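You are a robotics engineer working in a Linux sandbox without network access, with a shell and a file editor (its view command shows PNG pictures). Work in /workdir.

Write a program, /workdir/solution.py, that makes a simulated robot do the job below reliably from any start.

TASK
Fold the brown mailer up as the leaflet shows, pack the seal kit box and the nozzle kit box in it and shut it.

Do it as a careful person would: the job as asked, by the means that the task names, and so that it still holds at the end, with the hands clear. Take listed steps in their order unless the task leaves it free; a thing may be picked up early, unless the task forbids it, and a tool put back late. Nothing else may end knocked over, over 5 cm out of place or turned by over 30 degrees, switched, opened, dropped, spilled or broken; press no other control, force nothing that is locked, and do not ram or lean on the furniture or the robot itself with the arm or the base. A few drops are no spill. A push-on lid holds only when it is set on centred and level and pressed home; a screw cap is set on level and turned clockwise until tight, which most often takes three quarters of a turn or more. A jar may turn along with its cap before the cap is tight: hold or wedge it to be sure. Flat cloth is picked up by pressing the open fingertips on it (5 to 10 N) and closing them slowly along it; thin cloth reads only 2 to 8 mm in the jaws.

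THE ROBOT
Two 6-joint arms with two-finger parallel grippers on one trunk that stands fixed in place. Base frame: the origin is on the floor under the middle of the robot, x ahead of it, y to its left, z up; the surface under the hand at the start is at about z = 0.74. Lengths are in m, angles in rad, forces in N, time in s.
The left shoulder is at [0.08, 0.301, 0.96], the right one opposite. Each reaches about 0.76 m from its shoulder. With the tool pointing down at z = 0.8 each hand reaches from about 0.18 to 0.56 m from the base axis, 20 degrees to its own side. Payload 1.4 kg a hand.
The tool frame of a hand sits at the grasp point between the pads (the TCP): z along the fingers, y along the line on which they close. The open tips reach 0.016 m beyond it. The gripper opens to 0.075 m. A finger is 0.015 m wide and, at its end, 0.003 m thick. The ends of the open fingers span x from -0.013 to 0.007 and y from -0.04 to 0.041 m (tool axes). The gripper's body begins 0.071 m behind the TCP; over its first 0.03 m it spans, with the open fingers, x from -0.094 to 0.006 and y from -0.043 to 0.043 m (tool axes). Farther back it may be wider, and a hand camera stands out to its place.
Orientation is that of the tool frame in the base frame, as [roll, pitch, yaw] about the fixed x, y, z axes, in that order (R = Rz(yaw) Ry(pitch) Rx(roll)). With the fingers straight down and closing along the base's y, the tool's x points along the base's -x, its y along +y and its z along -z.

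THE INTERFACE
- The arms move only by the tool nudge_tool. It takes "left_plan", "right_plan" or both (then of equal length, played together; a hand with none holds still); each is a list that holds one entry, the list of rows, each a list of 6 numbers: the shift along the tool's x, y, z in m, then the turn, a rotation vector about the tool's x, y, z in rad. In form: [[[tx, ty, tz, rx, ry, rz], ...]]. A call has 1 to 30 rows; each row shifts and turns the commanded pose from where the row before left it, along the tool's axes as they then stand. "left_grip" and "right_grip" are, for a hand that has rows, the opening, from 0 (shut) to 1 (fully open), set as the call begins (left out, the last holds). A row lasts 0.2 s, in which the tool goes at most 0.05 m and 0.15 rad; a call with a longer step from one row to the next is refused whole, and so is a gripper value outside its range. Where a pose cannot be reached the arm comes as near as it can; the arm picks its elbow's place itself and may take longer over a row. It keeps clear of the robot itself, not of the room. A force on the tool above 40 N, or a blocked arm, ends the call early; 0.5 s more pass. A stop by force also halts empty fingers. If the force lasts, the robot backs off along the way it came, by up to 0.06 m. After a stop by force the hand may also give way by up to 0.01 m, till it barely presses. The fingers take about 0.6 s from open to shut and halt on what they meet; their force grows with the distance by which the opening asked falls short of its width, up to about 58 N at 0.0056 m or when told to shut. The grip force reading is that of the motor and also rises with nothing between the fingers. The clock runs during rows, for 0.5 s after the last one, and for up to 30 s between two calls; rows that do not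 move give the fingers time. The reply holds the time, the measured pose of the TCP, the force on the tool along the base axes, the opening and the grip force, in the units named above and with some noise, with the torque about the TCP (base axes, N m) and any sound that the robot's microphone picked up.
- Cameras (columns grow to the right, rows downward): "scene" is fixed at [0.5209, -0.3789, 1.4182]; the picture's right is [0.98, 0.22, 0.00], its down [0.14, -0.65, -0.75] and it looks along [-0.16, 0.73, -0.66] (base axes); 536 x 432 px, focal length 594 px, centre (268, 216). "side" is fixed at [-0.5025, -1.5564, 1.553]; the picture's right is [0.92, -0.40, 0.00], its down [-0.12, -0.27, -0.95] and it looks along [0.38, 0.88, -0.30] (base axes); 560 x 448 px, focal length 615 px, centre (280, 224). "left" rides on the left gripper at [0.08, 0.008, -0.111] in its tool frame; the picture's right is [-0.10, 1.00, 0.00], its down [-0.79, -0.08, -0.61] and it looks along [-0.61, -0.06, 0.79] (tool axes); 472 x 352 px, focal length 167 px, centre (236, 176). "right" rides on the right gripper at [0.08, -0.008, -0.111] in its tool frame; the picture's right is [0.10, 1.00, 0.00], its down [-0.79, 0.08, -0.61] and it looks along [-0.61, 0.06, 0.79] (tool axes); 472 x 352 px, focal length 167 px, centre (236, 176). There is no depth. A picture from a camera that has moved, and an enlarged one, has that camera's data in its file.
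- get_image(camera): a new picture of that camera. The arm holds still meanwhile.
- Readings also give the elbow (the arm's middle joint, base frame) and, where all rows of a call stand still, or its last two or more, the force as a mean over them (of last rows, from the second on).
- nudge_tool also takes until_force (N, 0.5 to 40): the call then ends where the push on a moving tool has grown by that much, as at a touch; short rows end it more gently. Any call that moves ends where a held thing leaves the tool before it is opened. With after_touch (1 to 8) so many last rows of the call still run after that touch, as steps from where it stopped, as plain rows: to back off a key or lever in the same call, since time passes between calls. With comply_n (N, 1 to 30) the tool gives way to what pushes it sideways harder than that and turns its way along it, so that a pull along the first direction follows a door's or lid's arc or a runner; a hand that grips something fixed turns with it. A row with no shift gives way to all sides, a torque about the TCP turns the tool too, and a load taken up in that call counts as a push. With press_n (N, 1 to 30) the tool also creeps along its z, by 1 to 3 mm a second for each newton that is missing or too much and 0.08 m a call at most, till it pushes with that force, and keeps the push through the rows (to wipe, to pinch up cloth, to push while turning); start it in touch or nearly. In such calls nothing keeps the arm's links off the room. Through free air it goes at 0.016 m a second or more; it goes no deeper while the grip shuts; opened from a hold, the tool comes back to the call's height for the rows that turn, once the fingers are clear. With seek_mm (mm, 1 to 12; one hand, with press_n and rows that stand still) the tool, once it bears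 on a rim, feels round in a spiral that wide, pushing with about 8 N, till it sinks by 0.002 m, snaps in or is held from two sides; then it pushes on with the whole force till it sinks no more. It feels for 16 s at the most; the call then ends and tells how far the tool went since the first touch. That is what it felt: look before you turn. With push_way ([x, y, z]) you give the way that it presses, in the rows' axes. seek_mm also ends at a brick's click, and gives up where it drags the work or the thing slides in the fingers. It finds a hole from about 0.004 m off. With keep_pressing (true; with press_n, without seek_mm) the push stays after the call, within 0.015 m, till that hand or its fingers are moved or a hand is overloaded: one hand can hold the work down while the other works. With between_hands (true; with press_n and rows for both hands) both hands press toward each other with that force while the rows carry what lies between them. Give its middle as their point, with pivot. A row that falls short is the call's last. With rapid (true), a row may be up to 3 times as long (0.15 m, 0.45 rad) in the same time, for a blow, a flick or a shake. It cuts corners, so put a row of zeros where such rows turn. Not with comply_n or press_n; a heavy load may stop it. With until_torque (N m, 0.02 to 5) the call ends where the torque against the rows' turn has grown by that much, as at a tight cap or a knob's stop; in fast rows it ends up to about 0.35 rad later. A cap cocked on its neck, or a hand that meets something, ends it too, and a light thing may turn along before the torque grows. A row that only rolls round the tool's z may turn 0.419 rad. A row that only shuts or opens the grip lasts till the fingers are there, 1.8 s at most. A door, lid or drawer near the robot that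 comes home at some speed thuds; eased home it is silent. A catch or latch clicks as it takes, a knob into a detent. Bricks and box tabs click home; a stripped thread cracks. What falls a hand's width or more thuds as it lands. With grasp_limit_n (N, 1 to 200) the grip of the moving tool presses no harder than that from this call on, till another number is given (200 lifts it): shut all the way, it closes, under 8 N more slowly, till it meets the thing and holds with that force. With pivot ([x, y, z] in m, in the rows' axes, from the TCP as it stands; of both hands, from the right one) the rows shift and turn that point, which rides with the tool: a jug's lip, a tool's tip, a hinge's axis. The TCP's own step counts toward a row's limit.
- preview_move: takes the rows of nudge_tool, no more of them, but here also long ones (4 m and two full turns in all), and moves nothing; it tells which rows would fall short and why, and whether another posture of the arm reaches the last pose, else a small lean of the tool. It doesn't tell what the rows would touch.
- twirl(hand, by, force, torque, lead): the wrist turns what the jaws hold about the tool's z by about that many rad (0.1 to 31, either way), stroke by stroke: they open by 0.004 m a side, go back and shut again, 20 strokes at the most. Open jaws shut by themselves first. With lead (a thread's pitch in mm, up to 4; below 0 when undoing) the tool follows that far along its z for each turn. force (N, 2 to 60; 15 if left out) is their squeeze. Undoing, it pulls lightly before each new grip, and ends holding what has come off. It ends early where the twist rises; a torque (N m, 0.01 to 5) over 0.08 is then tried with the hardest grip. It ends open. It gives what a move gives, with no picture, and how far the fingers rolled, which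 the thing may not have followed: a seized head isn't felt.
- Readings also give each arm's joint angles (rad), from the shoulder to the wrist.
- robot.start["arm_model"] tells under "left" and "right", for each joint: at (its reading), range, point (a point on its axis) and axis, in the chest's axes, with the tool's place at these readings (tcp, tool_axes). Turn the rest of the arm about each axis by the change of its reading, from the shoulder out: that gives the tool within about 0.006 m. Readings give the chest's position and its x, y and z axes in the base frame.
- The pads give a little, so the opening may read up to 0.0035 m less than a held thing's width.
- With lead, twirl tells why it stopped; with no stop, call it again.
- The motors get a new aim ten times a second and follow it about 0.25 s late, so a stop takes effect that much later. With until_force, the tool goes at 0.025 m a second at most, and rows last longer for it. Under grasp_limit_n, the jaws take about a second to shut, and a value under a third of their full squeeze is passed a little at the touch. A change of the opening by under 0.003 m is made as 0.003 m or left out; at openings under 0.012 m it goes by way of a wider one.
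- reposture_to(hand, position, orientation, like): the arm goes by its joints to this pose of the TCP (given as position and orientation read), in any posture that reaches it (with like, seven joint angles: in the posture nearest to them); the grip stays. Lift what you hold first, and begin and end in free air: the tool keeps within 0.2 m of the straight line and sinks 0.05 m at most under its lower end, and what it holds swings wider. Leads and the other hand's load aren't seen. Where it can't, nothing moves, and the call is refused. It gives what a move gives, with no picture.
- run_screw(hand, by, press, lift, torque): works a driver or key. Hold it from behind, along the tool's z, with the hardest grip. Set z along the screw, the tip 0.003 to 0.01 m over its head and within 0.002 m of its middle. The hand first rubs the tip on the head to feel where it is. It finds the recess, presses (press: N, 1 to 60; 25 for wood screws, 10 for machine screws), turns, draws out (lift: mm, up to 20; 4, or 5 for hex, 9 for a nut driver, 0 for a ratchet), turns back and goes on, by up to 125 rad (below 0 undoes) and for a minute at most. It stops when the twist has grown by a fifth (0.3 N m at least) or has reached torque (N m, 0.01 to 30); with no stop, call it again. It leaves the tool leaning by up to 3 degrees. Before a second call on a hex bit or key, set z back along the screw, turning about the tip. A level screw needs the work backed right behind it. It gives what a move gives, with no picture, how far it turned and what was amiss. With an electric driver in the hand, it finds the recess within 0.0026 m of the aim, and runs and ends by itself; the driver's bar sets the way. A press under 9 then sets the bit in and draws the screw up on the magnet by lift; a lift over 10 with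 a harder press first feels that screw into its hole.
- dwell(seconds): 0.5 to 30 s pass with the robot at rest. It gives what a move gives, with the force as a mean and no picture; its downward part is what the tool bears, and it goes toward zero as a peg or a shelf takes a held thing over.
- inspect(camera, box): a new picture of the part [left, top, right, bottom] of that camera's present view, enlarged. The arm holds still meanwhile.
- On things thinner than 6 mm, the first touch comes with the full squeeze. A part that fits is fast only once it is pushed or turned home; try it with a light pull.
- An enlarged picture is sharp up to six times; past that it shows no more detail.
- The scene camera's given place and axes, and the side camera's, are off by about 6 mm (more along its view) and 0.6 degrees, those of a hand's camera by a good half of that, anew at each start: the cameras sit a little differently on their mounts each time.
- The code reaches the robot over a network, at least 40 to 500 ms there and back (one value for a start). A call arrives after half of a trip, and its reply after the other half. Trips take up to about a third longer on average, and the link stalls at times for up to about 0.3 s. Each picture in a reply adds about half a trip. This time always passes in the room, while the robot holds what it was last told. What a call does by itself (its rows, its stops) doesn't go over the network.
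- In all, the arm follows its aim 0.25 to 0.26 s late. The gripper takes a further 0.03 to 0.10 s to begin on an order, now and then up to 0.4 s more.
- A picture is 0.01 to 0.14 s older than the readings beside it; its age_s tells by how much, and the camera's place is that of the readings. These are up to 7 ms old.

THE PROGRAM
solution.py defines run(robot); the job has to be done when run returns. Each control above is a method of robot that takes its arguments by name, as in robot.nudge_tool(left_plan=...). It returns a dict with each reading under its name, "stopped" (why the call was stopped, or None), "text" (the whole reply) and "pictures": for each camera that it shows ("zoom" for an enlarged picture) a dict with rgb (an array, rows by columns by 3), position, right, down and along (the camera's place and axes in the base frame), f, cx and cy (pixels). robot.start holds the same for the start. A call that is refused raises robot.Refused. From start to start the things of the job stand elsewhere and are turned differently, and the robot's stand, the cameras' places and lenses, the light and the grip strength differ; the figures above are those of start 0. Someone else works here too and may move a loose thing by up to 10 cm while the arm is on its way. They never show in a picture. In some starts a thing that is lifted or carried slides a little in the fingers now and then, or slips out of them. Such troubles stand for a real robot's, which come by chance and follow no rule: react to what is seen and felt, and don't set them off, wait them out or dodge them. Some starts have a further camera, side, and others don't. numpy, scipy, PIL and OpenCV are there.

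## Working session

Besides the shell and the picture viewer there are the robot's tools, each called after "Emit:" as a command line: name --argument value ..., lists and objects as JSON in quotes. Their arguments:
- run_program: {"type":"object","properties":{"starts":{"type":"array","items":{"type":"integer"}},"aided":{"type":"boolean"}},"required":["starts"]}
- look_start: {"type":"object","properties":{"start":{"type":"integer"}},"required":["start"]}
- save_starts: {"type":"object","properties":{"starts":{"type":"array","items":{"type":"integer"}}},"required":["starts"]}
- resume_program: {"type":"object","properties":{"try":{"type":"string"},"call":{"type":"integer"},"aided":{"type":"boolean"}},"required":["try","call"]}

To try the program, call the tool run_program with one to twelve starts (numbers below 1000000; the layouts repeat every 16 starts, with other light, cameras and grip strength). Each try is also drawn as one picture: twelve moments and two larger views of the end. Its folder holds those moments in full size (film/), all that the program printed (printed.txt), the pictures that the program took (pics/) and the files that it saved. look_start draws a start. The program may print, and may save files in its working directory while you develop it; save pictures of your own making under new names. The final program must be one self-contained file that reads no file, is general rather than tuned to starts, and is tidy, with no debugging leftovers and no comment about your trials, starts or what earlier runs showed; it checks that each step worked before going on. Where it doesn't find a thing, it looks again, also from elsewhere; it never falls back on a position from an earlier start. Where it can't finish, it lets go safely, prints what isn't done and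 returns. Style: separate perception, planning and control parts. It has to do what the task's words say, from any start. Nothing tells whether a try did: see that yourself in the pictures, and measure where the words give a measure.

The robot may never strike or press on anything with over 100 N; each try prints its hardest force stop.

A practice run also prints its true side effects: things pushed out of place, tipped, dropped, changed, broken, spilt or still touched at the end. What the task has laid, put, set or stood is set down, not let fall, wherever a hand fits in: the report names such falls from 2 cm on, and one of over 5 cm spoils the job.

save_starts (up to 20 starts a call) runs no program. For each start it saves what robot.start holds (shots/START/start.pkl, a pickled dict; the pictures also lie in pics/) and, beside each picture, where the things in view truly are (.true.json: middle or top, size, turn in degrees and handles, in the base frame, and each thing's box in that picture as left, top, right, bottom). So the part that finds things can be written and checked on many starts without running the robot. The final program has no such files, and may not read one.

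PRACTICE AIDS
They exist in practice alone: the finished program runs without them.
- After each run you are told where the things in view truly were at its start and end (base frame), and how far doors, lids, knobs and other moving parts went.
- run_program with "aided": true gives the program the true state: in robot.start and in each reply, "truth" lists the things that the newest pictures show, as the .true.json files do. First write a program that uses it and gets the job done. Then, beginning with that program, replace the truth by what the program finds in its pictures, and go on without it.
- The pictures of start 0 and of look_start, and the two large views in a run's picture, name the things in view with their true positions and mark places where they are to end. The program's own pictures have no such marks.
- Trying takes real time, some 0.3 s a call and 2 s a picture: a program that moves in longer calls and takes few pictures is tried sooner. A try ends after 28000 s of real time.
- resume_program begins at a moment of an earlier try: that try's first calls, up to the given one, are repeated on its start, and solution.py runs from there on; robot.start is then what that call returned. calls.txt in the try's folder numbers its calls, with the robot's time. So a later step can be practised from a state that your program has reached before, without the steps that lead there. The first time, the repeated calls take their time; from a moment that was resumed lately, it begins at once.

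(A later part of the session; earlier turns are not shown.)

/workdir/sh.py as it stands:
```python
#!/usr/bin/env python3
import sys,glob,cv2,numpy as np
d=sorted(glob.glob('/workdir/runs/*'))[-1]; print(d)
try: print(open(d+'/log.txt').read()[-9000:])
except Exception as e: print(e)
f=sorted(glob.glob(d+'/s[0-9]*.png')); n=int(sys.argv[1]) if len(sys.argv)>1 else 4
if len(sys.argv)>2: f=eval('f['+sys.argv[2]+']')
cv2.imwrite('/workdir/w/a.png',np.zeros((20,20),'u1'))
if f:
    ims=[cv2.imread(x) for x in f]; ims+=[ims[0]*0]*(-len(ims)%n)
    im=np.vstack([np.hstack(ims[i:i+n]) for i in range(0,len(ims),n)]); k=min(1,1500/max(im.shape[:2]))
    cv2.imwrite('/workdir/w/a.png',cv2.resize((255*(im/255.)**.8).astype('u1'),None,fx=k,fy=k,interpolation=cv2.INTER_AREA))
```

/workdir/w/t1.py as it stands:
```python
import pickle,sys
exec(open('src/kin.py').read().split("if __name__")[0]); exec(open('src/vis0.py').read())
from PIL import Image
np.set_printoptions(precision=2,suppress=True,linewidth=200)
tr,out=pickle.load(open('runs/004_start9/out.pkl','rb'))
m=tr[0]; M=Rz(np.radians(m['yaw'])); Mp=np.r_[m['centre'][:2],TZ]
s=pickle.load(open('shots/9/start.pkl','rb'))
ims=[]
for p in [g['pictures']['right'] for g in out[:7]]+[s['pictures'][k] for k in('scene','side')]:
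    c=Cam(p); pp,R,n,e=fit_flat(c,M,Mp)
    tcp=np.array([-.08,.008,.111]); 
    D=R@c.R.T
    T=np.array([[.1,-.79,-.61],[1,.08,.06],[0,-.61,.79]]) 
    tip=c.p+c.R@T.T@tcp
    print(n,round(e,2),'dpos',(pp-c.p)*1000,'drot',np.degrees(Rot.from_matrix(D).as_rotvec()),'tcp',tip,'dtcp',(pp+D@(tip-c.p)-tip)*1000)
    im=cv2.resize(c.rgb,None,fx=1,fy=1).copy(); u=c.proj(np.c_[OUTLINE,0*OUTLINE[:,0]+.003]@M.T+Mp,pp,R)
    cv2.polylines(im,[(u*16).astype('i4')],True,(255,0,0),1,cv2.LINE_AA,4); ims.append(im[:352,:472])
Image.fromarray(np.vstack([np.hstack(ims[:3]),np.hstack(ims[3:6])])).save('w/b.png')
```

```bash
cd /workdir && ls && wc -l p/*.py dev/*.py solution.py && cat dev/t1.py
```

```text
__pycache__
b.py
dev
dry.py
dryall.sh
lg.sh
lg2.sh
mk.py
mk.sh
p
pics
runs
sh.py
shots
solution.py
src
start0
w
   175 p/a_base.py
   122 p/b_arm.py
    92 p/c_mailer.py
    64 p/d_calib.py
   404 p/e_see.py
   442 p/f_plan.py
   698 p/g_strokes.py
   186 p/h_control.py
   293 p/i_hands.py
   222 p/j_job.py
     2 dev/all.py
     1 dev/f1.py
   128 dev/harness.py
    11 dev/t1.py
     2 dev/t2.py
  2838 solution.py
  5680 total
def main(j):
    j.scene.angles|=dict.fromkeys(locked(j.scene.angles),90.)
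    st=Tuck.stations
    def bad(self): 
        s=st(self); return s if self.angles['lid']>22 else s[:10]+[(45,122,16,0,-1,4),(50,70,0,20,0,2),(75,45,0,20,0,3)]
    Tuck.stations=bad
    n=Hands.note
    def note(self,lab):
        Dev.watch=("shutting",) if self.scene.angles['lid']>22 and lab.startswith(('[46','[ 38','[ 35','[ 68','[ 70','[75','[92','[5')) else (); n(self,lab)
    Hands.note=note
    Job.ATTEMPTS=3; whole(j)
```

Emit:
resume_program --try "runs/071_start21" --call 663 --aided true

```text
start 21: the program ran to its end; ended at 1552 s after 73 calls; force stops 0; side effects: none; picture: runs/079_start21/film.png
truly, at the start (base frame, m): brown mailer middle [0.436, -0.169, 0.741], turned -129.0 degrees; seal kit box middle [0.695, -0.013, 0.75], turned 29.0 degrees; brown mailer inside top [0.439, -0.171, 0.743], turned -129.0 degrees; nozzle kit box middle [0.397, -0.498, 0.75], turned -132.0 degrees; port cap middle [0.168, -0.5, 0.751], turned -135.0 degrees; port cap middle [0.124, -0.544, 0.751], turned -135.0 degrees; inlet valve middle [0.253, -0.511, 0.753], turned -135.0 degrees; port cap middle [0.212, -0.456, 0.751], turned -135.0 degrees; port cap middle [0.08, -0.588, 0.751], turned -135.0 degrees; inlet valve middle [0.295, -0.554, 0.753], turned -110.0 degrees; port cap middle [0.036, -0.631, 0.751], turned -135.0 degrees; inlet valve middle [0.338, -0.596, 0.753], turned -85.0 degrees; outlet valve middle [0.09, -0.759, 0.753], turned -110.0 degrees; outlet valve middle [0.133, -0.801, 0.753], turned -85.0 degrees; brown mailer right inner wall middle [0.318, -0.316, 0.741], turned to -0.0 degrees (shut 90.0, open 0.0); leaflet middle [0.411, -0.804, 0.873], turned -135.0 degrees
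truly, at the end (base frame, m): nozzle kit box middle [0.455, -0.074, 0.773], turned -110.0 degrees; port cap middle [0.212, -0.456, 0.751], turned -135.0 degrees; port cap middle [0.168, -0.5, 0.751], turned -135.0 degrees; inlet valve middle [0.253, -0.511, 0.753], turned -135.0 degrees; port cap middle [0.124, -0.544, 0.751], turned -135.0 degrees; inlet valve middle [0.295, -0.554, 0.753], turned -110.0 degrees; inlet valve middle [0.338, -0.596, 0.753], turned -85.0 degrees; port cap middle [0.08, -0.588, 0.751], turned -135.0 degrees; port cap middle [0.036, -0.631, 0.751], turned -135.0 degrees; brown mailer left wall top middle [0.487, 0.006, 0.804], turned to 90.9 degrees (shut 90.0, open 0.0); brown mailer left outer wall middle [0.488, 0.009, 0.773], turned to 89.6 degrees (shut 90.0, open 0.0); brown mailer left inner wall middle [0.486, 0.002, 0.774], turned to 88.4 degrees (shut 90.0, open 0.0); brown mailer left lid wing middle [0.486, -0.002, 0.779], turned to 89.0 degrees (shut 90.0, open 0.0); outlet valve middle [0.09, -0.759, 0.753], turned -110.0 degrees; brown mailer front wall middle [0.409, -0.056, 0.773], turned to 89.2 degrees (shut 90.0, open 0.0); brown mailer tuck flap middle [0.412, -0.057, 0.772], turned to 88.1 degrees (shut 90.0, open 0.0)
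truly, parts that move: brown mailer right inner wall turns from 90 (shut) to 0 (open) degrees: -0 at the start, -0 to 93.2 on the way, 93.2 at the end; brown mailer left wall top turns from 90 (shut) to 0 (open) degrees: 91.6 at the start, 90.9 to 91.6 on the way, 90.9 at the end; brown mailer left lid wing turns from 90 (shut) to 0 (open) degrees: 88.4 at the start, 88.4 to 89.1 on the way, 89 at the end; brown mailer left outer wall turns from 90 (shut) to 0 (open) degrees: 89.6 at the start, 89.6 to 89.6 on the way, 89.6 at the end; brown mailer left inner wall turns from 90 (shut) to 0 (open) degrees: 87.8 at the start, 87.8 to 88.4 on the way, 88.4 at the end; brown mailer tuck flap turns from 90 (shut) to 0 (open) degrees: -7.7 at the start, -7.7 to 114.1 on the way, 88.1 at the end; brown mailer lid turns from 90 (shut) to 0 (open) degrees: 2 at the start, 2 to 91.5 on the way, 91.5 at the end; brown mailer right lid wing turns from 90 (shut) to 0 (open) degrees: 96.6 at the start, 94.7 to 96.6 on the way, 94.7 at the end
```

```bash
cd /workdir && ./sh.py 5 | cut -c1-220 | tail -50
```

```text
/workdir/runs/079_start21
   places 3604 2542 tried 1 rough 0.16 best 0.42 shutting the lid
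MOVE [ 461.2  -78.5 -110.1] [ 461.2  -78.5 -110.1]
STEP shutting the lid right 0.4 x=0.0 flip=-1.0 pitch=10.0
   [669] [ 2. -6.] R err[ 1.  -0.4  5.3] w42.6 
   [670] [ 6 18] R err[1.4 3.6 9.5] w55.4 
   [671] [ 7 36] R err[1.5 1.5 9.3] w55.4 
   [672] [ 8 55] R err[1.7 0.1 4.1] w55.4 
   [673] [11 72] R err[2.2 0.8 5. ] w55.4 
   [674] [14 88] R err[ 2.5 -2.1  1.8] w55.4 
   [675] [ 17 103] R err[ 2.5 -1.8  1.8] w55.6 
   [676] [ 20 114] R err[ 2.8 -3.4  1.3] w45.8 
   [677] [ 25 122] R err[ 1.8 -4.3  4.8] w40.3 
   [678] [ 35 122] R err[ 2.1 -5.9  2.8] w40.7 
   ! 679 stopped in row 2 (right hand): the held thing left the tool; the commanded pose is now the measured one
   [680] [ 45 122] R err[  3.  -11.6  -4.6] w40.1 
   [681] [50 70] R err[ 1.3  0.7 -4.4] w68.0 
   [682] [75 45] R err[ 0.6  3.6 -0.5] w71.2 
   look36 [689] t=44 ag=0.94/665 dM=[-0.7 -1.4 -0. ] front=90 lid=55 tuck=42 lt=90 li=90 rt=90 ri=90 ERR [ 0.2  0.  -0.6] 
STEP shutting the lid left 1.8 x=0.0 flip=-1.0 pitch=-10.0
   [700] [55. 42.] L err[-0.1  0.6  4.9] w49.8 R err[-0.7 -1.2 -1. ] w0.0 dM=[ 0.3 -0.2  0.3] lid=53 tuck=46 li=88 rw=95 rt=86 ri=93
   [702] [55. 80.] L err[ 0.6 -0.5  2.1] w67.8 R err[-0.7 -1.2 -1. ] w0.0 dM=[0.8 1.7 0.5] tuck=75 li=88 rw=95 rt=86 ri=93
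   [704] [46 95] L err[0.1 2.9 3.2] w60.1 R err[-1.  -0.6 -1. ] w0.0 dM=[0.7 1.6 0.5] lid=45 tuck=93 li=88 rw=95 rt=86 ri=93
   [706] [ 38 110] L err[-0.4  7.3  3.5] w48.3 R err[-1.2  1.2 -0.9] w0.0 dM=[0.7 3.2 0.8] tilt=2 lid=39 tuck=110 li=88 rw=95 rt=86 ri=93
   [708] [ 35 122] L err[-0.7 -5.3 -7.6] w40.5 R err[-1.3  1.3 -1. ] w0.0 dM=[0.4 3.8 0.4] lid=48 tuck=113 li=88 rw=95 rt=86 ri=93
   [710] [ 35 122] L err[ -2.3 -11.5 -16.9] w40.7 R err[-1.3  1.3 -1. ] w0.0 dM=[-0.3  3.2  0. ] tuck=108 li=88 rw=95 rt=86 ri=93
   ! 711 stopped in row 4 (left hand): the held thing left the tool; the commanded pose is now the measured one
   [712] [ 45 122] L err[ -5.3 -13.8 -21. ] w39.9 R err[ 0.  -0.3 -1.8] w0.0 
   [713] [ 55 122] L err[ -5.6 -14.4 -22.6] w39.3 R err[ 0.1 -0.4 -1.8] w0.0 
   [714] [ 63 122] L err[ -7.2 -14.8 -19.6] w39.1 R err[ 0.1 -0.4 -1.8] w0.0 
   [716] [ 68 118] L err[ -7.5 -15.3 -20.9] w42.2 R err[ 0.1 -0.4 -1.8] w0.0 dM=[-4.3 -0.5  0. ] lid=86 tuck=94 rw=95 rt=86 ri=93
   [718] [ 70 101] L err[ -9.8 -19.  -22.3] w45.4 R err[ 0.1 -0.4 -1.8] w0.0 dM=[-5.3 -3.5  0.3] lid=88 tuck=92 rw=95 rt=86 ri=93
   [719] [ 72 100] L err[-10.5 -17.8 -21.9] w48.3 R err[ 0.1 -0.4 -1.8] w0.0 
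   [721] [75 98] L err[ -9.8 -15.7 -20.6] w54.4 R err[-0.  -0.5 -1.8] w0.0 dM=[-5.1 -3.8  0.4] lid=91 tuck=88 rw=95 rt=86 ri=93
   [722] [79 96] L err[ -9.5 -13.3 -17. ] w62.6 R err[-0.  -0.5 -1.8] w0.0 
   [723] [85 92] L err[ -8.8  -8.6 -11.2] w70.3 R err[-0.  -0.5 -1.7] w0.0 
   [725] [92 88] L err[-8.2 -8.8 -5.1] w70.3 R err[-0.  -0.5 -1.7] w0.0 dM=[-5.1 -0.5  0.2] lid=92 tuck=88 rw=95 rt=86 ri=93
   look37 [736] t=103 ag=0.96/676 dM=[-4.7  0.9 -0.2] lid=90 tuck=85 ERR [ 0.1  0.4 -0.6] 
   saved 23 call 736
FINISHED
took 102.54
```

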